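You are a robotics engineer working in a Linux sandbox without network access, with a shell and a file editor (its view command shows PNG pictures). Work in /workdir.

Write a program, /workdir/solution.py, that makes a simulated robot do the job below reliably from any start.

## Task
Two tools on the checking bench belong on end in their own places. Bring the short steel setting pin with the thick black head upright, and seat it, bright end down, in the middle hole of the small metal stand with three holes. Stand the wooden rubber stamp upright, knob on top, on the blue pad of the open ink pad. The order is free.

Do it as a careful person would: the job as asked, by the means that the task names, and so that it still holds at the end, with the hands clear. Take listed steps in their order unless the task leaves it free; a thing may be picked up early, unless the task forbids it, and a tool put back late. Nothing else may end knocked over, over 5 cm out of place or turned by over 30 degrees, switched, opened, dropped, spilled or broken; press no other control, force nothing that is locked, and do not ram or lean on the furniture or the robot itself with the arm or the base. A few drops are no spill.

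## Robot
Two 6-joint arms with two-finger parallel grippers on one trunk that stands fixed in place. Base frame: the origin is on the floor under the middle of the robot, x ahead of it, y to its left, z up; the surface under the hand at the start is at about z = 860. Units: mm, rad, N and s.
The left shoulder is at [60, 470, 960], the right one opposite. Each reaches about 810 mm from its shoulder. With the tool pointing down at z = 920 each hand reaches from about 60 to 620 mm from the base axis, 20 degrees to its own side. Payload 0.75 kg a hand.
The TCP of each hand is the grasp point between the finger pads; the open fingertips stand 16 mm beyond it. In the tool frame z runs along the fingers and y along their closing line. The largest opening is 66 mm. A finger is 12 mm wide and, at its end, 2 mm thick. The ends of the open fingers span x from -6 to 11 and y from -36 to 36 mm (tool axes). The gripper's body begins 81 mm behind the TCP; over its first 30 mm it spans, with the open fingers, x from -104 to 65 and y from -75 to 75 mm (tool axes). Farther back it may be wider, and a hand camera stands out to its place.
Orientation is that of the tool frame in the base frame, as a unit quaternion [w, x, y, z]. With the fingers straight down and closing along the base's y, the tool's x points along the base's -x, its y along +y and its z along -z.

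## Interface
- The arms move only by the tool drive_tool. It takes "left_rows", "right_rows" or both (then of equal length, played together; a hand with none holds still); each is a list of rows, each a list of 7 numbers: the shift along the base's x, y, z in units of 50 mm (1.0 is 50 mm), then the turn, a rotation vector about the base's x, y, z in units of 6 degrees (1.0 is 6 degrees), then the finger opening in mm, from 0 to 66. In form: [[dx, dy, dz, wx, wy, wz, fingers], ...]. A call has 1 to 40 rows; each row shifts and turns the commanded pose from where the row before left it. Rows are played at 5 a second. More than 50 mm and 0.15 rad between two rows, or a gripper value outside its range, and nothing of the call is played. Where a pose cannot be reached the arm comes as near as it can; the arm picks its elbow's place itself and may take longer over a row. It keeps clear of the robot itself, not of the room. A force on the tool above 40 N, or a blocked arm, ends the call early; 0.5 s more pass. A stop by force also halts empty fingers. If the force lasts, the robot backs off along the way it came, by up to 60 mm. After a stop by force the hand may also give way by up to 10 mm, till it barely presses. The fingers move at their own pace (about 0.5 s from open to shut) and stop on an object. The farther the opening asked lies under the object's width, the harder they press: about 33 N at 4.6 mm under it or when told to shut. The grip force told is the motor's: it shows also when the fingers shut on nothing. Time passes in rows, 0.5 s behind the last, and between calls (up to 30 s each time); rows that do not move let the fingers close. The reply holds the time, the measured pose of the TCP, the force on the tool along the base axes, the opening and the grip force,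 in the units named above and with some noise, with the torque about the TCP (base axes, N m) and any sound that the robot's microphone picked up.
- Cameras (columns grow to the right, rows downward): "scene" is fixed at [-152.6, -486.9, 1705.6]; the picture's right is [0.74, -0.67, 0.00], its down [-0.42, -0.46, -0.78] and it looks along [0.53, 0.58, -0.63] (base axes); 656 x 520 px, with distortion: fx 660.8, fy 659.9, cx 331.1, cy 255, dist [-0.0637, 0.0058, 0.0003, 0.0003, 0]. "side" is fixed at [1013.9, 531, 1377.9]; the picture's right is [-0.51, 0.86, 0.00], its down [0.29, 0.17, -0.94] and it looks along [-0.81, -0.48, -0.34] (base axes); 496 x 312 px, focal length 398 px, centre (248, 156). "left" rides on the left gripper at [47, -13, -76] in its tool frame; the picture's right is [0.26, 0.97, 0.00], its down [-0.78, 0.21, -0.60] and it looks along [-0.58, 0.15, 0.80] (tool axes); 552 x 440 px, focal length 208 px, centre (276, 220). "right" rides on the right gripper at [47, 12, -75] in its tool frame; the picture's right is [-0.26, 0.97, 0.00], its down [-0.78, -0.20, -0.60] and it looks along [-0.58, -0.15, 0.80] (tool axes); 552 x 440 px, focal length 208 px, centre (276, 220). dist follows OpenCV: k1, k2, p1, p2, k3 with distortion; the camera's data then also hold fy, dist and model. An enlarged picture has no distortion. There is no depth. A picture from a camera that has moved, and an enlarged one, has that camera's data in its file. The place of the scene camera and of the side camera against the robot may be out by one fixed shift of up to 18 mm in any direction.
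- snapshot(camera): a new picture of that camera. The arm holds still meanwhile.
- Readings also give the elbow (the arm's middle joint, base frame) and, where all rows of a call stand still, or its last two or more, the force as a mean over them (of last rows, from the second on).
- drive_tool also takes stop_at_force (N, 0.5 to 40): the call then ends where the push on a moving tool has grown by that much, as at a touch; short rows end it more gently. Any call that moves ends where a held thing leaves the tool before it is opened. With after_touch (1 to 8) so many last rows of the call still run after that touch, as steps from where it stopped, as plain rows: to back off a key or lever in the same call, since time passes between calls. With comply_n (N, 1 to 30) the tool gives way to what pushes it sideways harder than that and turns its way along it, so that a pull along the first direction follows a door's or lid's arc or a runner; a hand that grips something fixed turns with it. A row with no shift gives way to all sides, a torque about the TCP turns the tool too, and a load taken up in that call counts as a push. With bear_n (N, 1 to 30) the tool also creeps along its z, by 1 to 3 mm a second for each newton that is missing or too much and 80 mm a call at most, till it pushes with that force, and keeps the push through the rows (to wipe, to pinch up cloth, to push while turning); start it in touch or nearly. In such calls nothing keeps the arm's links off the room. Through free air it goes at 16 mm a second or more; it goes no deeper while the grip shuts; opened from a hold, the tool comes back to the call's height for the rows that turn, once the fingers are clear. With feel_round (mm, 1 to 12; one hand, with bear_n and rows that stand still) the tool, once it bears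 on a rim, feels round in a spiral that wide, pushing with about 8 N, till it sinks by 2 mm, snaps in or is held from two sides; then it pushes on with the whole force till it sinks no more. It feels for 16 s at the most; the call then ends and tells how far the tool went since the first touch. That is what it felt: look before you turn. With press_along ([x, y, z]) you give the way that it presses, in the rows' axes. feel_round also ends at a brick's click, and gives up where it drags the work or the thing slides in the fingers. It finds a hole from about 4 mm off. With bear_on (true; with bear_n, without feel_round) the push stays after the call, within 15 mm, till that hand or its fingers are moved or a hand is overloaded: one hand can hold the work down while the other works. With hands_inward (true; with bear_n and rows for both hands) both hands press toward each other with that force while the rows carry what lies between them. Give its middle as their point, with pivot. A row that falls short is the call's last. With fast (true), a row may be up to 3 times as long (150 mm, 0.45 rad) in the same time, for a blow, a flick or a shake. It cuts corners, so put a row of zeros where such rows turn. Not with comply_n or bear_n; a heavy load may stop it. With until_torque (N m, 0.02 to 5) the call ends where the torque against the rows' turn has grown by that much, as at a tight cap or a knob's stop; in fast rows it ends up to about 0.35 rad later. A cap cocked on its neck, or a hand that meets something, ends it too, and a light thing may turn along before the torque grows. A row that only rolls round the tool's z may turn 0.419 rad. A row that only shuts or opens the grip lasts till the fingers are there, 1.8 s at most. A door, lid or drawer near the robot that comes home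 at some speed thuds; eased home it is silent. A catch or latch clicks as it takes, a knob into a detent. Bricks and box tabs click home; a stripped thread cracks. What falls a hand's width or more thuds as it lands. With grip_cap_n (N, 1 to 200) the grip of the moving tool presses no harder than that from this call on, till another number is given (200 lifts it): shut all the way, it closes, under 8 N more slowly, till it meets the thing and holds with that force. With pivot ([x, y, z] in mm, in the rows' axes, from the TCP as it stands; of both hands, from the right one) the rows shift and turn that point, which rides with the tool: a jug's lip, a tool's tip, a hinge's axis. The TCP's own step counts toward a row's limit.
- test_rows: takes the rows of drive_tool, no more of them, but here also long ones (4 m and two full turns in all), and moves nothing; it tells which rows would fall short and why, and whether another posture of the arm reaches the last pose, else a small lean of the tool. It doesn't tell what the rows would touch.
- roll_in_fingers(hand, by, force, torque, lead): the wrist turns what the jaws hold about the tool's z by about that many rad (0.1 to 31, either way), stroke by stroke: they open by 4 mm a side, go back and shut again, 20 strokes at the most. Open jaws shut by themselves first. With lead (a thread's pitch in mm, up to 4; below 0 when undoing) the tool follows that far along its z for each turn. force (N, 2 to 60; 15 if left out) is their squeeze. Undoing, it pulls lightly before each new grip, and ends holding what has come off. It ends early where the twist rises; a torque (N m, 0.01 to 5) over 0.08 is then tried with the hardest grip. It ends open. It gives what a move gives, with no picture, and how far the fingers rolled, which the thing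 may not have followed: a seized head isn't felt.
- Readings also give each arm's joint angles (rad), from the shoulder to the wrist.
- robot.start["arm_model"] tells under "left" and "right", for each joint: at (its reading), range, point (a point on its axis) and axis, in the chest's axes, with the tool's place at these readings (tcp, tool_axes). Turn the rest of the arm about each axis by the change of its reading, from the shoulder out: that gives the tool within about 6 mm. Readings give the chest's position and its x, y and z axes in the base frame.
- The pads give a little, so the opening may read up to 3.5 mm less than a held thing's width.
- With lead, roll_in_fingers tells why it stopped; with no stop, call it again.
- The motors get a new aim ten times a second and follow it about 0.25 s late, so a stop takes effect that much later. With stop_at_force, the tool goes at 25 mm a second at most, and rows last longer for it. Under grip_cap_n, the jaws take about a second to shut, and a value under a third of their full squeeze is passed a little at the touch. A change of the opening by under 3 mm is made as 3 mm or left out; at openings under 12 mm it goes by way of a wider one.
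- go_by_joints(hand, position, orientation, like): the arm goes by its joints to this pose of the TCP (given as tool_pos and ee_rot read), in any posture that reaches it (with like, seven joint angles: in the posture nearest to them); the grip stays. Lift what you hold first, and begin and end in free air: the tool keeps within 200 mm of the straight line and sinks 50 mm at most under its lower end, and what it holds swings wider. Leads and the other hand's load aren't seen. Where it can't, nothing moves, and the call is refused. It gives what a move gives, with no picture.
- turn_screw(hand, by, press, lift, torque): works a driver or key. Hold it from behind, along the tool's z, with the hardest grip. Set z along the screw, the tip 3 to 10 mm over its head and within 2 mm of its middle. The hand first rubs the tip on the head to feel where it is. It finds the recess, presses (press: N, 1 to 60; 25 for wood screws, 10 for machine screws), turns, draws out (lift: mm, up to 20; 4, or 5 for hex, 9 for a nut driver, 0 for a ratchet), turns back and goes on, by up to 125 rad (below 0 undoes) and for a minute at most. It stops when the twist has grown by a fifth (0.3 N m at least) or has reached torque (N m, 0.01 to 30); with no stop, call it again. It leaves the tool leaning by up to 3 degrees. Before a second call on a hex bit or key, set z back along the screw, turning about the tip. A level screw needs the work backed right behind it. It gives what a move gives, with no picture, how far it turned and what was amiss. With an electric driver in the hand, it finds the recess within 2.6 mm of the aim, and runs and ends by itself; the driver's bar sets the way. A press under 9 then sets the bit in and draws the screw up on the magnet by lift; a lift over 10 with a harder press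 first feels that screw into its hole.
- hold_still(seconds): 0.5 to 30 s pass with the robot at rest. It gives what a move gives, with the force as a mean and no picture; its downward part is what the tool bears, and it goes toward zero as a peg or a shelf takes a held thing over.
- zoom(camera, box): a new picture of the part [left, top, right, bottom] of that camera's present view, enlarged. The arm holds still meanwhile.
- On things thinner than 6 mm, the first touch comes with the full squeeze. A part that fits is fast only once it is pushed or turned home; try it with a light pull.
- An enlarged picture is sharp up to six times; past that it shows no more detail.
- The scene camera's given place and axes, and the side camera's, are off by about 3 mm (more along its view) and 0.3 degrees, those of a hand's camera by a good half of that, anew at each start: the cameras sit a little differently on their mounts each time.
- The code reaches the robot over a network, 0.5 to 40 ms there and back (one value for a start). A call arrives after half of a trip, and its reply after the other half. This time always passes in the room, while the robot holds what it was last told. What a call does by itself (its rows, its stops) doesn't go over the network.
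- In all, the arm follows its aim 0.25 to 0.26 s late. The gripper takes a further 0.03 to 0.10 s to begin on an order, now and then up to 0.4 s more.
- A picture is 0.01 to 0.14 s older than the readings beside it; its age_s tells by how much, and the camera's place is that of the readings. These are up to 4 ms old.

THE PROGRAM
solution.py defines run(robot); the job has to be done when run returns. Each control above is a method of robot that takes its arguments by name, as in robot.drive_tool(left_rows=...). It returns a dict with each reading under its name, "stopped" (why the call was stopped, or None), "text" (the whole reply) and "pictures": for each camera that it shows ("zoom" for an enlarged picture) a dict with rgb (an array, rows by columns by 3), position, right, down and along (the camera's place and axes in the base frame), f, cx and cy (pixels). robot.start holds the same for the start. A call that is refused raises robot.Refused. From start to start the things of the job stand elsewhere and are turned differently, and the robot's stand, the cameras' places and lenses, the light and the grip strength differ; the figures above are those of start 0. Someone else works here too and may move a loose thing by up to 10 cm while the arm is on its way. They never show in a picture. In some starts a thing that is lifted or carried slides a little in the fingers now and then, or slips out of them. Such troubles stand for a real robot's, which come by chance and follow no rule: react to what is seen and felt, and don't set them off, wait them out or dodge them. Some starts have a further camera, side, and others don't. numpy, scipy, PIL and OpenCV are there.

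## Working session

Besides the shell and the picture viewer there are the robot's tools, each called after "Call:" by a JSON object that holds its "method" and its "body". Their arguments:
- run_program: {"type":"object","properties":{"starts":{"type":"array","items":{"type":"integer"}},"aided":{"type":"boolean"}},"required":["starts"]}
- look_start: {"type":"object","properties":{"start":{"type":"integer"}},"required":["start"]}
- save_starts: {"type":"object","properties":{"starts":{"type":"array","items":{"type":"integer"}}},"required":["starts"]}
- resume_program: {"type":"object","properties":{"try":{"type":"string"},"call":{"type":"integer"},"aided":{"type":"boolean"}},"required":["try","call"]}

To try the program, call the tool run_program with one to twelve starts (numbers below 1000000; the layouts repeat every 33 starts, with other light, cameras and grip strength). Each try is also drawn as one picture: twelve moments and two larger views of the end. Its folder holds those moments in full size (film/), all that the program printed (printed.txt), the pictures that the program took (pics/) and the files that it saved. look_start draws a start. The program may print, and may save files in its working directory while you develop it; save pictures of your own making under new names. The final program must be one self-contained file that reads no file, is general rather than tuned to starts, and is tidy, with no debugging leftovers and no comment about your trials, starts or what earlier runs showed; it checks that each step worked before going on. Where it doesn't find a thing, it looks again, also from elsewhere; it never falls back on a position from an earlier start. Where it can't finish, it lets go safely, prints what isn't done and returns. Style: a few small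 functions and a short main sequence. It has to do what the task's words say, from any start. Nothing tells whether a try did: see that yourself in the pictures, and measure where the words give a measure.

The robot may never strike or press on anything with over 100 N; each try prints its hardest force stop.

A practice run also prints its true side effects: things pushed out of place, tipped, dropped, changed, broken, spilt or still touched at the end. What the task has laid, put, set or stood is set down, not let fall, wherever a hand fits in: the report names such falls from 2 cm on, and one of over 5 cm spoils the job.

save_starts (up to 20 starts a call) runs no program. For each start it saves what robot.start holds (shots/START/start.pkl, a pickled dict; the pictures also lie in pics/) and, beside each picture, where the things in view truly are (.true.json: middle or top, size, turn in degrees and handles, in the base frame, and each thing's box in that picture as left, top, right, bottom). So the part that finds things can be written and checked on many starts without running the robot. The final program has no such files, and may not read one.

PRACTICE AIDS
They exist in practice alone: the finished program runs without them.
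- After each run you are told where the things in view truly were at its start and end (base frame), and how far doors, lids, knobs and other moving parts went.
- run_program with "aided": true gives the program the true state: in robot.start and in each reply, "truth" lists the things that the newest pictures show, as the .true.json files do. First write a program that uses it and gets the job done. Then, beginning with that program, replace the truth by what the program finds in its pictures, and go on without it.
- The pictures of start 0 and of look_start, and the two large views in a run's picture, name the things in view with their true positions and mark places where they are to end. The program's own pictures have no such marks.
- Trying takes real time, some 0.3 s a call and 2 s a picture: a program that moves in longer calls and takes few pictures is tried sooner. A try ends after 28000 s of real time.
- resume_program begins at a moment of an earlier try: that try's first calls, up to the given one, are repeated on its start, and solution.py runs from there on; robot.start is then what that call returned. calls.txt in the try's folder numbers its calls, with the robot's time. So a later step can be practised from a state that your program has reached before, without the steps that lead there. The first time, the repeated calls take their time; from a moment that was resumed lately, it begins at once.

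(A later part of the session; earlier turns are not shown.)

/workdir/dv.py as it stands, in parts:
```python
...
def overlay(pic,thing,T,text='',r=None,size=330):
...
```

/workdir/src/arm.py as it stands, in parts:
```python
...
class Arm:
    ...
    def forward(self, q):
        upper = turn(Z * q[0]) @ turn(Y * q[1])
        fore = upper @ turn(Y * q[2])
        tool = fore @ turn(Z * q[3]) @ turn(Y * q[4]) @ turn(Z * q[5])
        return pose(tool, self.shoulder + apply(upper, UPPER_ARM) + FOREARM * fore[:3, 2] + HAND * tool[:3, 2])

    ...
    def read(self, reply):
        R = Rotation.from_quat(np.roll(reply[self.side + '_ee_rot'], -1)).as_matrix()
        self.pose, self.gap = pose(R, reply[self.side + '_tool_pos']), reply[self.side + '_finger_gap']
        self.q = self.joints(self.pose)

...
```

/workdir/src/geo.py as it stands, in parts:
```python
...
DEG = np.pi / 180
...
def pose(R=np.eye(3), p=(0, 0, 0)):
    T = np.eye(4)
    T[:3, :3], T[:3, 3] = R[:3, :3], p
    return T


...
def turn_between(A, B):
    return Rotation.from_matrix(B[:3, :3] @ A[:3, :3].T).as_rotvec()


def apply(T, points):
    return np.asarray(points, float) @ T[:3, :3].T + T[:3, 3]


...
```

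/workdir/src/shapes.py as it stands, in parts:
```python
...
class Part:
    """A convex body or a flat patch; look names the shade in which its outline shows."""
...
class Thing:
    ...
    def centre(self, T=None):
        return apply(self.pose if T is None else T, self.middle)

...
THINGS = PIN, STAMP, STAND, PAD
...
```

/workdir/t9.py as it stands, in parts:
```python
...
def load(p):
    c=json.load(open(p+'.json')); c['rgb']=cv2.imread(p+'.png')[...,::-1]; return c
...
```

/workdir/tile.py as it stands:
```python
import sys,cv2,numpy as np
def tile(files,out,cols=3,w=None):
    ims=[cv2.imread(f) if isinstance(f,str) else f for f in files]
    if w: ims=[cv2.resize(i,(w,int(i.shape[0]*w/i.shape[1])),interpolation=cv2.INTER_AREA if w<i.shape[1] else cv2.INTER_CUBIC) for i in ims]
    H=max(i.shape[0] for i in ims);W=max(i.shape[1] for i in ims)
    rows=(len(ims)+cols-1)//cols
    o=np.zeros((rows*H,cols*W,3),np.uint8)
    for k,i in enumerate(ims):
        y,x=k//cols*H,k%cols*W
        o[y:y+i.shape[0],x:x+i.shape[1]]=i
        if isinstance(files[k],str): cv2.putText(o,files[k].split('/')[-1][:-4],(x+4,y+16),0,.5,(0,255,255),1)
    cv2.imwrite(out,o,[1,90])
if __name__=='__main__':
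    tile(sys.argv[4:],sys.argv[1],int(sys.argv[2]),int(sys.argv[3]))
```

```bash
cd /workdir && cat > src/dev.py <<'EOF'

# ================================================================ development wrapper
import pickle, traceback, time as _time
np.set_printoptions(suppress=True, precision=1, linewidth=200)
_LOG, _FITS, _TRUTH, _NOW = open('log.txt', 'w'), [], {}, [0, 0]
def _say(*a):
    print(f'[{_NOW[1]:3d} {_NOW[0]:5.1f}]', *a, file=_LOG, flush=True)
_print = print
def print(*a, **k):
    if 'file' not in k: _say('PRINT', *a)
    _print(*a, **k)
class _Spy:
    def __init__(s, robot): s.r = robot; s.start = robot.start; s.Refused = robot.Refused
    def __getattr__(s, name):
        f = getattr(s.r, name)
        def call(**k):
            r = f(**k); _NOW[1] += 1; _NOW[0] = r.get('t', _NOW[0])
            for t in r.get('truth') or []:
                if not (t['name'] == 'ink pad' and 'top' not in t): _TRUTH[t['name']] = t
            if r.get('stopped'): _say('STOPPED', r['stopped'], '|', r['text'][:400])
            s.last = r
            return r
        return call
_locate = locate
def locate(pic, thing, guesses, span, firm):
    t0 = _time.time(); q, T = _locate(pic, thing, guesses, span, firm)
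    who = traceback.extract_stack(limit=2)[0].name
    t = _TRUTH.get(thing.name); d = ''
    if t: d = f"true {t.get('centre', t.get('top'))} tilt {t.get('tilt')} yaw {t.get('yaw')}"
    _say(f'  fit#{len(_FITS)} {who} {thing.name[-5:]} q={q:.2f} c={thing.centre(T)} tilt {np.arccos(np.clip(T[2,2],-1,1))/DEG:.0f} moved {thing.centre(T)-thing.centre(guesses[0])} {norm(turn_between(guesses[0],T))/DEG:.0f}deg', d)
    p = {k: v for k, v in pic.items() if k not in ('rgb', 'screens')}
    _FITS.append(dict(pic=p, png=cv2.imencode('.png', pic['rgb'])[1], screens=[([x.points for x in a], b, c) for a, b, c in pic['screens']],
                      thing=thing.name, guesses=np.array(guesses), span=span, firm=firm, q=q, T=T, who=who, truth=dict(_TRUTH), call=_NOW[1]))
    return q, T
def _wrap(cls, name, report):
    f = getattr(cls, name) if cls else globals()[name]
    def g(*a, **k):
        r = f(*a, **k); _say(report(r, *a, **k)); return r
    setattr(cls, name, g) if cls else globals().__setitem__(name, g)
_wrap(Arm, 'move', lambda r, s, T, *a, **k: f'move {s.side} to {T[:3,3]} err {s.pose[:3,3]-T[:3,3]} {norm(turn_between(T,s.pose))/DEG:.1f}deg F {np.array(s.robot.last[s.side+"_force"])} gap {s.gap}')
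_wrap(Arm, 'grip', lambda r, s, o, **k: f'grip {s.side} {o} -> {s.gap}')
_wrap(Cell, 'swing', lambda r, c, s, q: f'swing {s.side} to {s.forward(q)[:3,3]} z {(100*s.forward(q)[:3,2]).round()} q {q} err {s.pose[:3,3]-s.forward(q)[:3,3]} rail {c.rail}')
_wrap(None, 'sight', lambda r, *a, **k: f'SIGHT {r}')
_run = run
def run(robot):
    try:
        _run(_Spy(robot))
    except Exception:
        _say(traceback.format_exc()); _print(traceback.format_exc()[-600:])
    finally:
        pickle.dump(_FITS, open('fits.pkl', 'wb'))
EOF
cat > mk.sh <<'EOF'
#!/bin/bash
cd /workdir; cat src/geo.py src/shapes.py src/vision.py src/arm.py src/cell.py src/jobs.py > solution.py
for x in "$@"; do cat src/$x.py >> solution.py; done
python3 -c "compile(open('solution.py').read(),'s','exec')"
EOF
cat > sheet.py <<'EOF'
from dv import *
NAMED={t.name:t for t in THINGS}
def fits(run):
    F=pickle.load(open(f'/workdir/runs/{run}/fits.pkl','rb'))
    for f in F:
        f['pic']['rgb']=cv2.imdecode(f['png'],1); f['pic']['screens']=[([Part(x) for x in a],b,c) for a,b,c in f['screens']]; f['thing']=NAMED[f['thing']]
    return F
if __name__=='__main__':
    F=fits(sys.argv[1]); sel=eval(sys.argv[2]) if len(sys.argv)>2 else range(len(F))
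    sel=[i for i in sel if i<len(F)]
    cols=8 if len(sel)>20 else 5 if len(sel)>8 else 4
    tile([overlay(F[i]['pic'],F[i]['thing'],F[i]['T'],f"{i} {F[i]['who']} {F[i]['q']:.2f}",size=1600//cols) for i in sel],'v/a.jpg',cols)
EOF
chmod +x mk.sh; ./mk.sh dev
```

```text
(no output)
```

Call:
{"method": "run_program", "body": {"starts": [2], "aided": true}}

```text
start 2: the program ran to its end; ended at 167 s after 92 calls; force stops 0; side effects: rubber stamp was let fall 2 cm into its place; picture: runs/011_start2/film.png
truly, at the start (base frame, mm): setting pin middle [484.0, -69.0, 871.0], turned -89.0 degrees; middle pin stand hole top [430.0, -220.0, 872.0], turned -90.0 degrees; rubber stamp middle [492.0, 70.0, 897.0], turned -90.0 degrees; ink pad top [434.0, 301.0, 874.0], turned -18.0 degrees; ink pad middle [445.0, 335.0, 868.0], turned -18.0 degrees; left battery catch middle [650.0, -558.0, 1077.0], turned to 0.0 degrees (shut 0.0, open 50.0); battery pack middle [650.0, -590.0, 1096.0], turned -90.0 degrees; right battery catch middle [650.0, -622.0, 1077.0], turned to 0.0 degrees (shut 0.0, open 50.0); pin stand middle [430.0, -220.0, 879.0], turned -90.0 degrees; scanner tool head middle [649.0, -592.0, 965.0], turned -90.0 degrees; left bench drawer middle [398.0, 397.0, 741.0], slid to 0.0 (shut 0.0, open 360.0)
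truly, at the end (base frame, mm): setting pin middle [431.0, -219.0, 912.0], turned 79.0 degrees; middle pin stand hole top [431.0, -220.0, 872.0], turned -90.0 degrees; rubber stamp middle [413.0, 226.0, 880.0], turned -18.0 degrees; ink pad top [434.0, 301.0, 874.0], turned -18.0 degrees; ink pad middle [445.0, 335.0, 868.0], turned -18.0 degrees; left battery catch middle [650.0, -558.0, 1077.0], turned to 0.0 degrees (shut 0.0, open 50.0); battery pack middle [650.0, -590.0, 1096.0], turned -90.0 degrees; right battery catch middle [650.0, -622.0, 1077.0], turned to 0.0 degrees (shut 0.0, open 50.0); pin stand middle [431.0, -220.0, 879.0], turned -90.0 degrees
truly, parts that move: left battery catch turns from 0 (shut) to 50 (open) degrees: 0 at the start, 0 to 0 on the way, 0 at the end; right battery catch turns from 0 (shut) to 50 (open) degrees: 0 at the start, 0 to 0 on the way, 0 at the end; left bench drawer slides from 0 (shut) to 360 (open) mm: 0 at the start, 0 to 0 on the way, 0 at the end; scanner switch slides from 0 (shut) to 16 (open) mm: 0 at the start, 0 to 0 on the way, 0 at the end
setting pin True
rubber stamp True
```

```bash
cd /workdir && cut -c1-190 runs/011_start2/log.txt; python3 sheet.py 011_start2
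```

```text
[  2   0.0]   fit#0 examine g pin q=0.63 c=[474.3 -71.7 864.6] tilt 92 moved [20.3 10.3 -6.4] 90deg true [484.0, -69.0, 871.0] tilt 90 yaw -89.0
[  3   0.0]   fit#1 examine stamp q=0.61 c=[483.3  66.4 895.4] tilt 43 moved [ 9.3 -7.6 -3.6] 98deg true [492.0, 70.0, 897.0] tilt 43 yaw -90.0
[  4   0.0]   fit#2 examine stand q=0.63 c=[ 420.7 -226.3  876.4] tilt 1 moved [-1.3 -0.3 -2.6] 90deg true [430.0, -220.0, 879.0] tilt 0 yaw -90.0
[  5   0.0]   fit#3 examine k pad q=0.67 c=[425.4 296.6 865.2] tilt 1 moved [ 5.4 -7.4 -1.8] 162deg true [434.0, 301.0, 874.0] tilt None yaw -18.0
[  7  13.2] swing right to [ 436.8  -76.  1007.4] z [ 34.   0. -94.] q [ 0.9  0.5  1.  -0.3  1.4  0.9] err [-1.5  0.5 -9.4] rail 505.0
[  9  13.2]   fit#4 examine g pin q=0.15 c=[ 445.2 -219.8  895.8] tilt 85 moved [  7.2 -19.8  24.8] 66deg true [484.0, -69.0, 871.0] tilt 90 yaw -89.0
[ 10  13.2]   fit#5 examine g pin q=0.00 c=[466.2 -74.6 882.2] tilt 90 moved [28.2 -2.6 11.2] 90deg true [484.0, -69.0, 871.0] tilt 90 yaw -89.0
[ 12  13.2]   fit#6 examine g pin q=0.30 c=[377.1 -40.6 868. ] tilt 90 moved [-4.9 -6.6 -3. ] 82deg true [484.0, -69.0, 871.0] tilt 90 yaw -89.0
[ 13  16.0] swing right to [ 363.3  -42.3 1010.6] z [ 17.  -0. -98.] q [ 1.   0.5  1.  -0.1  1.5  1. ] err [ 0.7 -0.4 -9.1] rail 399.0
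[ 15  16.0]   fit#7 examine g pin q=0.70 c=[482.7 -70.1 866.8] tilt 91 moved [40.7  1.9 -4.2] 88deg true [484.0, -69.0, 871.0] tilt 90 yaw -89.0
[ 16  17.9] grip right 50 -> 49.9
[ 17  26.5] swing right to [428.9 -72.  910.6] z [ 58.   2. -81.] q [ 1.   0.5  1.5 -0.7  0.9 -1.8] err [ -1.3   0.5 -10.5] rail 509.0
[ 18  26.5]   fit#8 track g pin q=0.64 c=[484.2 -72.4 867.9] tilt 89 moved [ 1.5 -2.3  1.2] 2deg true [484.0, -69.0, 871.0] tilt 90 yaw -89.0
[ 21  30.0] move right to [445.7 -73.7 892.7] err [ 0.3 -0.1 -1.8] 0.2deg F [-3.8 -6.4  2.4] gap 49.9
[ 22  30.0]   fit#9 track g pin q=0.68 c=[484.6 -73.1 866.7] tilt 87 moved [ 0.3 -0.7 -1.2] 2deg true [484.0, -69.0, 871.0] tilt 90 yaw -89.0
[ 26  34.9] move right to [460.  -73.9 871.4] err [-0.1  1.4  1. ] 0.2deg F [-7.2 -3.8 10.5] gap 49.9
[ 27  34.9]   fit#10 track g pin q=0.65 c=[484.8 -73.1 869.2] tilt 87 moved [0.2 0.1 2.5] 0deg true [484.0, -69.0, 871.0] tilt 90 yaw -89.0
[ 28  36.4] grip right 0 -> 21.1
[ 29  39.5] move right to [422.  -77.  876.1] err [ 4.5 -1.5 -3.9] 0.4deg F [11.7 14.7 -1.5] gap 21.1
[ 30  41.2] move right to [426.5 -78.5 907.2] err [ -3.4  -0.4 -10.8] 1.2deg F [  0.1  -0.1 -10.9] gap 21.1
[ 31  41.2]   fit#11 track_load g pin q=0.66 c=[446.8 -78.4 893.9] tilt 89 moved [-2.   0.7  0.7] 2deg true [446.0, -75.0, 895.0] tilt 89 yaw -90.0
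[ 33  50.8] swing right to [ 339.  -227.7  993.6] z [ 64.  -0. -77.] q [ 1.  -0.2  2.1 -0.8  0.9  1.4] err [-1.2  0.4  8.9] rail 509.0
[ 34  50.8]   fit#12 track_load g pin q=0.56 c=[ 334.6 -227.9  979.8] tilt 15 moved [ 0.3  0.  -0.1] 0deg true [337.0, -223.0, 981.0] tilt 14 yaw 79.0
[ 35  50.8]   fit#13 track stand q=0.65 c=[ 427.1 -226.   875.5] tilt 0 moved [ 5.8  1.6 -4.4] 1deg true [430.0, -220.0, 879.0] tilt 0 yaw -90.0
[ 36  54.9] swing right to [ 424.7 -224.8  977. ] z [ 84.  -0. -54.] q [ 0.9  0.   2.1 -1.4  0.7  1.9] err [-2.2 -0.5  6.1] rail 509.0
[ 38  56.9] move right to [ 424.8 -224.4  970. ] err [-0.1 -0.8 -1.3] 0.3deg F [ 6.4  5.8 -7.6] gap 21.1
[ 39  56.9]   fit#14 track stand q=0.65 c=[ 428.3 -227.7  877.7] tilt 1 moved [ 1.2 -1.7  2.1] 1deg true [430.0, -220.0, 879.0] tilt 0 yaw -90.0
[ 39  56.9]   fit#15 track_load g pin q=0.59 c=[ 428.1 -226.5  946. ] tilt 1 moved [ 0.  -0.1  0. ] 0deg true [429.0, -219.0, 948.0] tilt 1 yaw 79.0
[ 39  56.9] SIGHT (array([ 0.4,  0.4, 34.8]), np.True_)
[ 40  58.6] move right to [ 427.1 -225.9  965.1] err [-0.8 -0.5 -1.1] 0.5deg F [-9.1 -8.3 -0.6] gap 21.1
[ 41  58.6]   fit#16 track stand q=0.66 c=[ 428.1 -227.8  876.9] tilt 1 moved [-0.2 -0.1 -0.8] 0deg true [430.0, -220.0, 879.0] tilt 0 yaw -90.0
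[ 41  58.6]   fit#17 track_load g pin q=0.62 c=[ 429.2 -227.7  941. ] tilt 2 moved [-0.  0.  0.] 0deg true [430.0, -221.0, 943.0] tilt 0 yaw 79.0
[ 41  58.6] SIGHT (array([-0.9, -0.1, 30.7]), np.True_)
[ 42  61.6] move right to [ 426.9 -226.   951.3] err [ 0.5 -0.1  1.5] 0.3deg F [0.6 0.8 5.3] gap 21.1
[ 43  61.6]   fit#18 track stand q=0.69 c=[ 428.6 -227.9  877.2] tilt 1 moved [ 0.5 -0.   0.3] 0deg true [430.0, -220.0, 879.0] tilt 0 yaw -90.0
[ 43  61.6]   fit#19 track_load g pin q=0.59 c=[ 430.6 -227.1  929.8] tilt 1 moved [ 0.1 -0.1  0. ] 0deg true [431.0, -220.0, 932.0] tilt 0 yaw 78.0
[ 43  61.6] SIGHT (array([ 0.1, -1.4, 19.1]), np.True_)
[ 44  66.2] move right to [ 426.6 -226.2  930.6] err [1.2 0.5 3. ] 0.1deg F [-0.1  2.4  8.2] gap 21.1
[ 45  66.2]   fit#20 track stand q=0.69 c=[ 429.8 -228.   877.5] tilt 1 moved [ 1.2 -0.1  0.3] 0deg true [431.0, -220.0, 879.0] tilt 0 yaw -90.0
[ 45  66.2]   fit#21 track_load g pin q=0.52 c=[ 430.4 -226.8  911. ] tilt 2 moved [-0.5 -0.1 -0.1] 1deg true [431.0, -219.0, 913.0] tilt 0 yaw 78.0
[ 45  66.2] SIGHT (array([ 0.6,  0.4, -0. ]), np.True_)
[ 46  68.8] grip right 50 -> 49.9
[ 47  72.4] move right to [ 381.8 -224.6  974.1] err [ 0.8  1.3 -0.2] 0.8deg F [ 9.6 10.1 -5.6] gap 49.9
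[ 48  72.4]   fit#22 track stand q=0.70 c=[ 428.4 -228.6  876.2] tilt 1 moved [-1.4 -0.6 -1.3] 0deg true [431.0, -220.0, 879.0] tilt 0 yaw -90.0
[ 49  72.4]   fit#23 track g pin q=0.52 c=[ 434.  -227.4  907.6] tilt 2 moved [ 3.6 -0.7 -3.3] 0deg true [431.0, -219.0, 912.0] tilt 0 yaw 79.0
[ 49  72.4] PRINT setting pin True
[ 51  85.0] swing right to [ 280. -470. 1150.] z [   0.    0. -100.] q [ 0.  -0.4  1.7  0.   1.9  0. ] err [-1.2 -1.7  3.1] rail 509.0
[ 53  96.7] swing left to [ 445.1   64.8 1032.6] z [ 34.   0. -94.] q [-0.9  0.6  0.8  0.3  1.5 -0.9] err [ -2.8  -0.4 -13.2] rail 509.0
[ 55  96.7]   fit#24 examine stamp q=0.57 c=[490.3  61.8 895.4] tilt 45 moved [-31.7  -2.2  -3.6] 99deg true [492.0, 70.0, 897.0] tilt 43 yaw -90.0
[ 56  99.0] grip left 60 -> 60.1
[ 57 101.0] swing left to [493.1  66.  967.2] z [ 30.  -5. -95.] q [-0.8  0.7  0.8  0.2  1.4 -0.9] err [ 1.4 -0.4 -1.5] rail 515.0
[ 58 101.0]   fit#25 track stamp q=0.60 c=[492.4  62.8 896.6] tilt 45 moved [2.1 1.  1.2] 1deg true [492.0, 70.0, 897.0] tilt 43 yaw -90.0
[ 59 102.6] move left to [503.   66.4 944.5] err [ 0.2 -0.1 -2.7] 0.4deg F [-0.1 -0.6  5. ] gap 60.1
[ 60 102.6]   fit#26 track stamp q=0.59 c=[491.8  64.3 896.7] tilt 45 moved [-0.6  1.5  0.1] 0deg true [492.0, 70.0, 897.0] tilt 43 yaw -90.0
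[ 64 106.8] move left to [509.7  66.4 920.8] err [0.4 0.3 0.9] 0.2deg F [-7.8  9.7 -5.6] gap 60.1
[ 65 106.8]   fit#27 track stamp q=0.59 c=[491.7  65.2 897.7] tilt 45 moved [-0.   0.9  1. ] 0deg true [492.0, 70.0, 897.0] tilt 43 yaw -90.0
[ 66 108.3] grip left 0 -> 29.6
[ 67 111.5] move left to [476.6  65.  957. ] err [ 0.6  0.1 -9.8] 0.9deg F [ 19.5 -20.3  -0.3] gap 29.6
[ 68 111.5]   fit#28 track_load stamp q=0.56 c=[458.1  63.  922.8] tilt 46 moved [-0.4 -0.5 -0.5] 2deg true [458.0, 68.0, 923.0] tilt 43 yaw -92.0
[ 70 124.1] swing left to [447.2 373.5 981.7] z [-17. -62. -77.] q [ 0.1  0.3  1.6 -0.7  1.5  2. ] err [ 1.8 -0.2 10.4] rail 515.0
[ 71 124.1]   fit#29 track_load stamp q=0.31 c=[453.  382.3 962.6] tilt 17 moved [1.8 1.7 0.5] 8deg true [453.0, 382.0, 961.0] tilt 19 yaw 152.0
[ 72 124.1]   fit#30 track k pad q=0.34 c=[440.  299.8 871.1] tilt 1 moved [14.   5.8  3.1] 3deg true [434.0, 301.0, 874.0] tilt None yaw -18.0
[ 74 139.3] swing left to [437.9 303.  973. ] z [ 25.  79. -57.] q [-0.8  0.5  1.5  0.8  1.7 -2.3] err [-1.7 -0.3  0.9] rail 515.0
[ 78 143.2] move left to [437.8 303.2 962. ] err [0.8 0.2 2.5] 0.7deg F [ 7.1 -8.2 -5.5] gap 28.5
[ 79 143.2]   fit#31 track k pad q=0.00 c=[438.  291.5 868. ] tilt 1 moved [-2.  -8.4 -3.1] 0deg true [434.0, 301.0, 874.0] tilt None yaw -18.0
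[ 79 143.2]   fit#32 track_load stamp q=0.38 c=[439.5 300.8 932.7] tilt 4 moved [-1.9 -0.  -0.6] 5deg true [440.0, 300.0, 939.0] tilt 6 yaw -22.0
[ 79 143.2] SIGHT (array([ 3.1,  0.4, 15.8]), np.False_)
[ 83 148.1] move left to [437.1 303.8 955.4] err [ 0.4 -2.   1.2] 0.5deg F [-0.5  1.   0.5] gap 27.3
[ 84 148.1]   fit#33 track k pad q=0.00 c=[435.8 296.4 864.1] tilt 1 moved [-4.2 -3.4 -7. ] 0deg true [434.0, 301.0, 874.0] tilt None yaw -18.0
[ 84 148.1]   fit#34 track_load stamp q=0.32 c=[439.7 298.  924.6] tilt 2 moved [-0.7 -0.7 -0.3] 3deg true [441.0, 297.0, 931.0] tilt 4 yaw -26.0
[ 84 148.1] SIGHT (array([0.9, 1.3, 7.5]), np.False_)
[ 85 151.6] move left to [436.9 305.8 943.4] err [ 0.6 -1.3  2.5] 0.7deg F [ 12.3 -12.9  -4.6] gap 27.3
[ 86 151.6]   fit#35 track k pad q=0.10 c=[441.9 297.5 871. ] tilt 1 moved [ 2.  -2.3 -0. ] 0deg true [434.0, 301.0, 874.0] tilt None yaw -18.0
[ 86 151.6]   fit#36 track_load stamp q=0.35 c=[440.5 298.8 914.4] tilt 1 moved [-0.2 -0.2 -0. ] 1deg true [442.0, 298.0, 921.0] tilt 1 yaw -25.0
[ 86 151.6] SIGHT (array([-0.8,  2.1, -2.7]), np.False_)
[ 87 153.3] grip left 60 -> 60.5
[ 88 156.0] move left to [421.3 264.  989.2] err [0.2 1.1 1. ] 0.6deg F [-8.6 11.7 -1.7] gap 60.5
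[ 89 156.0]   fit#37 track k pad q=0.34 c=[432.3 296.  856.6] tilt 2 moved [ -7.7  -3.8 -14.5] 3deg true [434.0, 301.0, 874.0] tilt None yaw -18.0
[ 90 156.0]   fit#38 track stamp q=0.00 c=[441.3 305.  913.4] tilt 2 moved [ 0.8  6.2 -1. ] 0deg true [413.0, 226.0, 880.0] tilt 103 yaw -18.0
[ 90 156.0] PRINT rubber stamp True
[ 92 166.8] swing left to [ 280.  470. 1150.] z [   0.    0. -100.] q [ 0.  -0.4  1.7  0.   1.9  0. ] err [-2.9  0.1  8.7] rail 515.0
```

View /workdir/v/a.jpg

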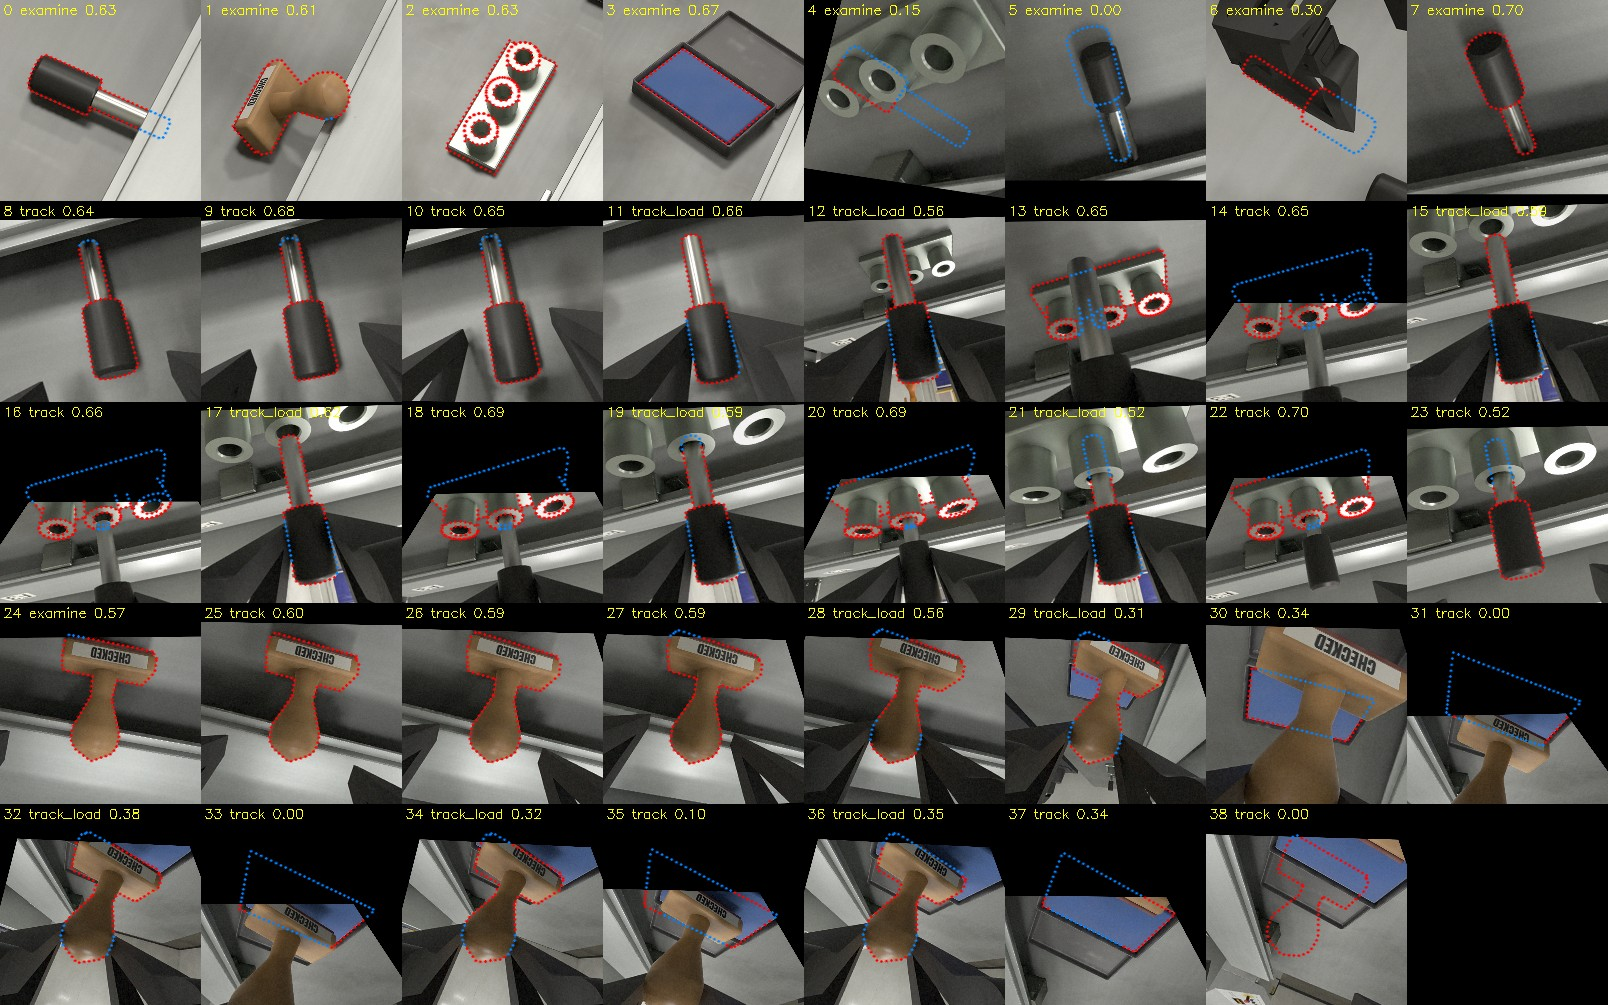

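View /workdir/runs/011_start2/film.png

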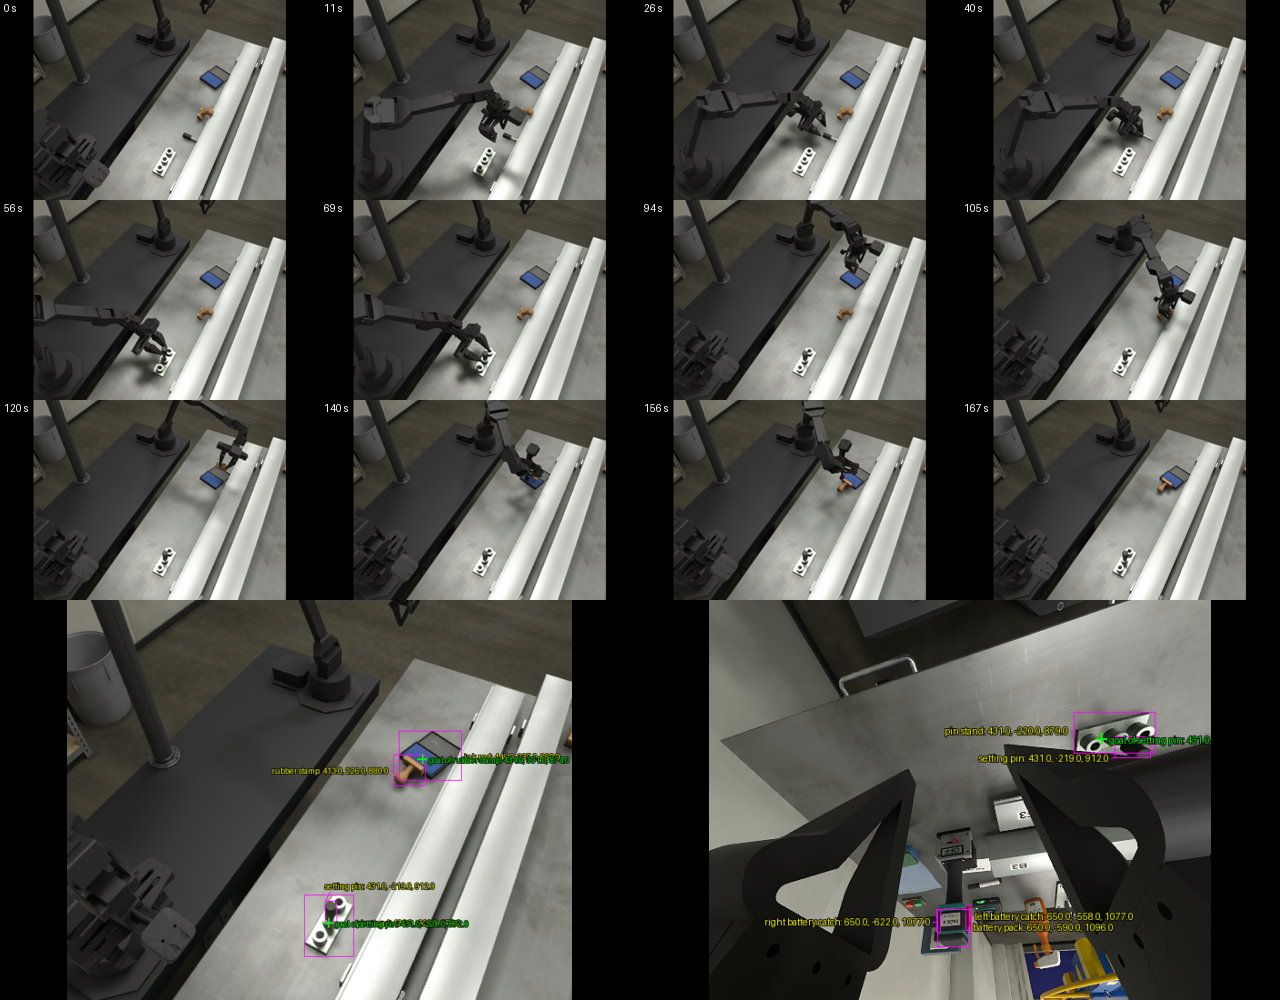

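```bash
cd /workdir && cat > t11.py <<'EOF'
from sheet import *
F=fits(sys.argv[1])
for i,f in enumerate(F):
    if f['who'] in('track_load','track') and f['thing'].hold is not None and f['pic']['screens']:
        tool=f['pic']['screens'][0][1]; H=inv(tool)@f['T']
        print(i,f['who'],f['thing'].name,round(f['q'],2),'hold',apply(H,f['thing'].hold),'axis',H[:3,2],'x',H[:3,0])
EOF
python3 t11.py 011_start2; ls runs/011_start2 runs/011_start2/film; tail -12 runs/011_start2/calls.txt | cut -c1-200;  P=runs/011_start2/pics; python3 tile.py v/a.jpg 3 552 $(ls $P/*.png | tail -6)
```

```text
8 track setting pin 0.64 hold [13.65  1.5  47.98] axis [-0.82  0.01 -0.57] x [-0.    1.    0.02]
9 track setting pin 0.68 hold [ 3.85 -0.19 30.94] axis [-0.81 -0.   -0.59] x [-0.  1. -0.]
10 track setting pin 0.65 hold [4.06 0.55 6.01] axis [-0.82  0.   -0.57] x [ 0.  1. -0.]
11 track_load setting pin 0.66 hold [ 3.34 -0.83  4.8 ] axis [-0.84 -0.01 -0.54] x [-0.    1.   -0.01]
12 track_load setting pin 0.56 hold [ 3.22 -0.79  5.03] axis [-0.84 -0.   -0.54] x [-0.  1. -0.]
15 track_load setting pin 0.59 hold [ 3.21 -0.83  5.01] axis [-0.84 -0.   -0.54] x [-0.  1. -0.]
17 track_load setting pin 0.62 hold [ 3.18 -0.81  5.05] axis [-0.84 -0.   -0.54] x [ 0.  1. -0.]
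19 track_load setting pin 0.59 hold [ 3.15 -0.85  5.09] axis [-0.84 -0.   -0.54] x [ 0.  1. -0.]
21 track_load setting pin 0.52 hold [ 3.34 -0.93  4.98] axis [-0.85  0.   -0.53] x [ 0.  1. -0.]
23 track setting pin 0.52 hold [13.24 -2.52 69.4 ] axis [-0.85  0.01 -0.53] x [ 0.01  1.   -0.  ]
25 track rubber stamp 0.6 hold [ 2.48  1.23 54.57] axis [-0.89  0.01 -0.46] x [0.   1.   0.01]
26 track rubber stamp 0.59 hold [ 3.68  1.19 28.78] axis [-0.88  0.   -0.47] x [-0.  1.  0.]
27 track rubber stamp 0.59 hold [4.33 0.71 6.43] axis [-0.88  0.   -0.48] x [-0.    1.    0.01]
28 track_load rubber stamp 0.56 hold [ 4.81 -1.06  7.33] axis [-0.89 -0.03 -0.46] x [-0.04  1.    0.01]
29 track_load rubber stamp 0.31 hold [ 7.5  -1.35  3.44] axis [-0.83 -0.1  -0.56] x [-0.1   0.99 -0.02]
32 track_load rubber stamp 0.38 hold [ 8.34 -1.42  3.39] axis [-0.81 -0.18 -0.55] x [-0.18  0.98 -0.05]
34 track_load rubber stamp 0.32 hold [ 9.63 -1.7   2.14] axis [-0.78 -0.21 -0.58] x [-0.21  0.97 -0.07]
36 track_load rubber stamp 0.35 hold [ 9.73 -1.86  2.08] axis [-0.78 -0.23 -0.58] x [-0.23  0.97 -0.07]
38 track rubber stamp 0.0 hold [16.49  1.21 68.49] axis [-0.78 -0.24 -0.57] x [-0.24  0.97 -0.07]
runs/011_start2:
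calls.txt
film
film.png
fits.pkl
log.txt
pics
printed.txt
solution.py

runs/011_start2/film:
00_0s.png
01_11s.png
02_26s.png
03_40s.png
04_56s.png
05_69s.png
06_94s.png
07_105s.png
08_120s.png
09_140s.png
10_156s.png
11_167s.png
81 146.2 s drive_tool
82 147.2 s drive_tool
83 148.1 s drive_tool
84 148.1 s zoom
85 151.6 s drive_tool
86 151.6 s zoom
87 153.3 s drive_tool
88 156.0 s drive_tool
89 156.0 s zoom
90 156.3 s zoom
91 165.1 s drive_tool
92 166.8 s drive_tool
```

View /workdir/v/a.jpg

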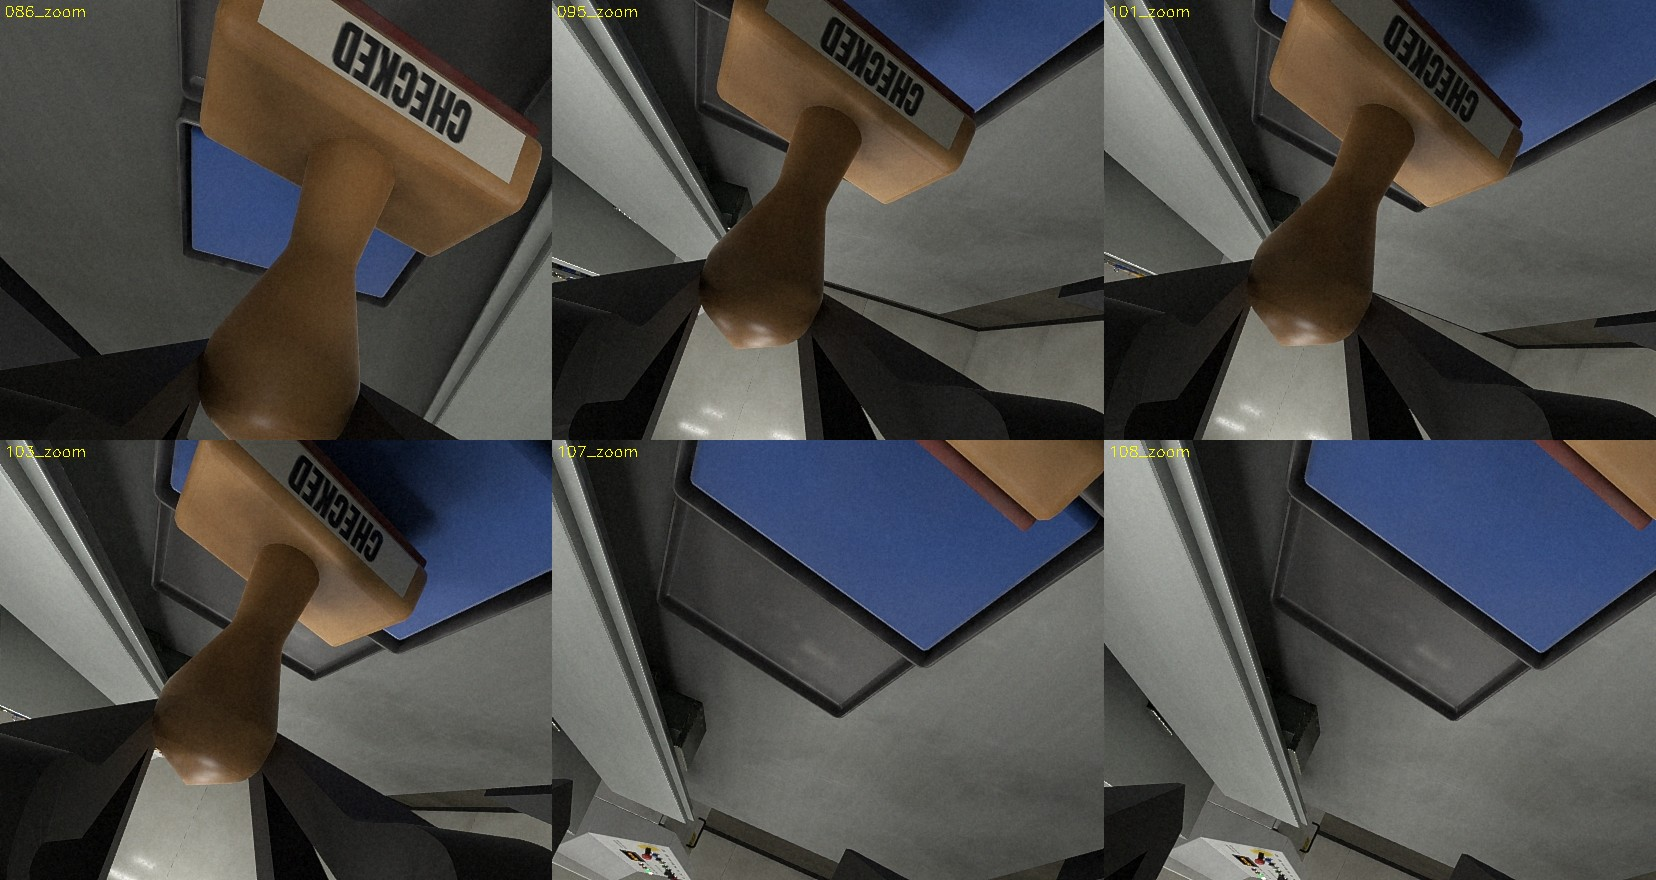

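```bash
cd /workdir && wc -l src/*.py && cat mk.sh && cat src/geo.py src/shapes.py
```

```text
   92 src/arm.py
  174 src/cell.py
   51 src/dev.py
   55 src/geo.py
  195 src/jobs.py
  103 src/shapes.py
  197 src/vision.py
  867 total
#!/bin/bash
cd /workdir; cat src/geo.py src/shapes.py src/vision.py src/arm.py src/cell.py src/jobs.py > solution.py
for x in "$@"; do cat src/$x.py >> solution.py; done
python3 -c "compile(open('solution.py').read(),'s','exec')"
"""Seats the setting pin in the middle hole of its stand, and stands the rubber stamp on the ink pad.

Things are found by fitting their outlines to pictures. The arms' readings are a few degrees off, so
every close step is measured with the hand's own camera. Units are mm and rad; a pose is a 4 x 4 matrix.
"""
import cv2
import numpy as np
from numpy.lib.stride_tricks import sliding_window_view
from numpy.linalg import inv, norm
from scipy.spatial import ConvexHull
from scipy.spatial.transform import Rotation

X, Y, Z = np.eye(3)
DEG = np.pi / 180
BENCH = 860.                    # height of the bench top
RAIL_LOW, RAIL_TOP = 885., 905.  # underside and top of the flat rail that runs along the bench


class Trouble(Exception):
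    """A step did not work out; the job is taken up again from a fresh look."""


# ---------------------------------------------------------------- geometry

def unit(v):
    return v / np.maximum(norm(v, axis=-1, keepdims=True), 1e-9)


def pose(R=np.eye(3), p=(0, 0, 0)):
    T = np.eye(4)
    T[:3, :3], T[:3, 3] = R[:3, :3], p
    return T


def shift(v):
    return pose(p=v)


def turn(vector, about=(0, 0, 0)):
    R = cv2.Rodrigues(np.array(vector, float))[0]
    return pose(R, about - R @ about)


def turn_between(A, B):
    return Rotation.from_matrix(B[:3, :3] @ A[:3, :3].T).as_rotvec()


def apply(T, points):
    return np.asarray(points, float) @ T[:3, :3].T + T[:3, 3]


def round_of(step):
    """Turns about z, all the way round in steps of so many degrees."""
    return np.array([turn(Z * a * DEG) for a in range(0, 360, step)])


# ---------------------------------------------------------------- shapes

def lathe(profile, x=0):
    """The corners of a round body with these (radius, height) rings."""
    a = np.arange(28) * 2 * np.pi / 28
    return [(x + r * np.cos(b), r * np.sin(b), z) for r, z in profile for b in a]


def stack(*layers):
    """The corners of a body with these rectangular (x from, x to, y from, y to, z) layers."""
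    return [(x, y, z) for x0, x1, y0, y1, z in layers for x in (x0, x1) for y in (y0, y1)]


def slab(*layers):
    return stack(*[(-length / 2, length / 2, -width / 2, width / 2, z) for length, width, z in layers])


class Part:
    """A convex body or a flat patch; look names the shade in which its outline shows."""

    def __init__(self, points, look=None):
        self.points, self.look = np.array(points, float), look
        solid = np.ptp(self.points[:, 2]) > 0
        self.planes = np.unique(ConvexHull(self.points).equations.round(4), axis=0) if solid else None

    def distance(self, points):
        return (points @ self.planes[:, :3].T + self.planes[:, 3]).max(1)

    def hides(self, eye, points, beyond=False):
        """Which lines of sight pass through the part before (or also beyond) their points."""
        if self.planes is None:
            return np.zeros(len(points), bool)
        slope = (points - eye) @ self.planes[:, :3].T + 1e-9
        t = -(self.planes @ np.append(eye, 1) + .15) / slope
        return np.where(slope < 0, t, 0).max(1) < np.where(slope > 0, t, 9 if beyond else 1).min(1)


class Thing:
    """A rigid thing, upright in its own frame with the origin under its foot."""

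    def __init__(self, name, shade, parts, rests, hold=None, width=None):
        self.name, self.shade, self.parts, self.rests = name, shade, parts, rests
        self.hold, self.width = hold, width  # the point that the fingers take, and its thickness
        self.points = np.vstack([part.points for part in parts])
        self.middle = (self.points.min(0) + self.points.max(0)) / 2
        self.radius = norm(self.points - self.middle, axis=1).max()
        self.hull = Part(self.points[::1 + len(self.points) // 100])
        self.pose = None

    def centre(self, T=None):
        return apply(self.pose if T is None else T, self.middle)

    def height(self, T):
        """How far it is above the bench in this pose."""
        return apply(T, self.points)[:, 2].min() - BENCH

    def resting(self, R, xy):
        T = shift(np.append(xy[:2], 0) - self.centre(R)) @ R
        return shift(-Z * self.height(T)) @ T


def leaning(axis, tilts, step):
    return [yaw @ turn(axis * tilt * DEG) for tilt in tilts for yaw in round_of(step)]


HOLE_TOP, HOLE_BOTTOM, HOLE_PITCH = 38., 12., 40.
PAD_TOP, PAD_SIZE, RUBBER_SIZE, BLOCK_SIZE = 14., (100, 62), (58, 26), (62, 30)

PIN = Thing('setting pin', 'dark', [
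    Part(lathe([(5.2, 0), (5.9, .7), (5.9, 46)]), 'any'),
    Part(lathe([(11, 45), (11, 79.2), (9.2, 81)]), 'dark')],
    leaning(X, [90], 10), hold=Z * 58, width=22)
STAMP = Thing('rubber stamp', 'wood', [
    Part(slab((*RUBBER_SIZE, 0), (*RUBBER_SIZE, 4)), 'wood'),
    Part(slab((58, 26, 3), (61.5, 29.5, 5), (61.5, 29.5, 15), (58, 26, 17)), 'wood'),
    Part(lathe([(9, 16), (7.3, 36)]), 'wood'),
    Part(lathe([(7.3, 35.3), (15.7, 58), (15.8, 61), (14.9, 67.7), (11.7, 71.8), (.1, 78)]), 'wood')],
    leaning(X, [0], 15)[:12] + leaning(X, [18, 36, 54, 72, 89], 15) + leaning(Y, [108], 15), hold=Z * 62, width=32)
STAND = Thing('pin stand', 'any', [Part(slab((120, 50, 0), (120, 50, 11), (118, 48, 12)), 'any')] + [
    Part(lathe(profile, x), look) for x in (-HOLE_PITCH, 0, HOLE_PITCH) for profile, look in (
        ([(14.8, HOLE_BOTTOM - 1), (14.8, HOLE_TOP - .1)], 'any'), ([(14.8, HOLE_TOP)], 'any'), ([(8.2, HOLE_TOP)], 'any'))],
    leaning(X, [0], 10)[:18])
PAD = Thing('ink pad', 'blue', [Part(slab((*PAD_SIZE, PAD_TOP)), 'blue'), Part(slab((110, 72, 0), (110, 72, PAD_TOP - 1)))],
            leaning(X, [0], 10)[:18])
THINGS = PIN, STAMP, STAND, PAD


def fingers(gap):
    """Both fingers at this opening, in the tool frame."""
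    blade = stack((0, 10, 0, 3, 15), (-13, 22, 0, 23, -42), (-17, 25, 0, 26, -81))
    knuckle = stack((8, 27, 8, 30, -44), (8, 27, 8, 30, -81))
    return [Part((np.array(body) + Y * gap / 2) * (1, side, 1)) for body in (blade, knuckle) for side in (-1, 1)]


BODY = [Part(stack((-108, 70, -80, 80, -77), (-108, 70, -80, 80, -115))), Part(slab((110, 110, -115), (110, 110, -250)))]


def rails(edge):
    """The flat rail with its front at this x, and the box rail behind it."""
    return [Part(stack(*[(edge + x0, edge + x1, -700, 700, z) for z in heights]))
            for x0, x1, heights in ((0, 100, (RAIL_LOW, RAIL_TOP)), (128, 216, (RAIL_LOW, BENCH + 104)))]
```

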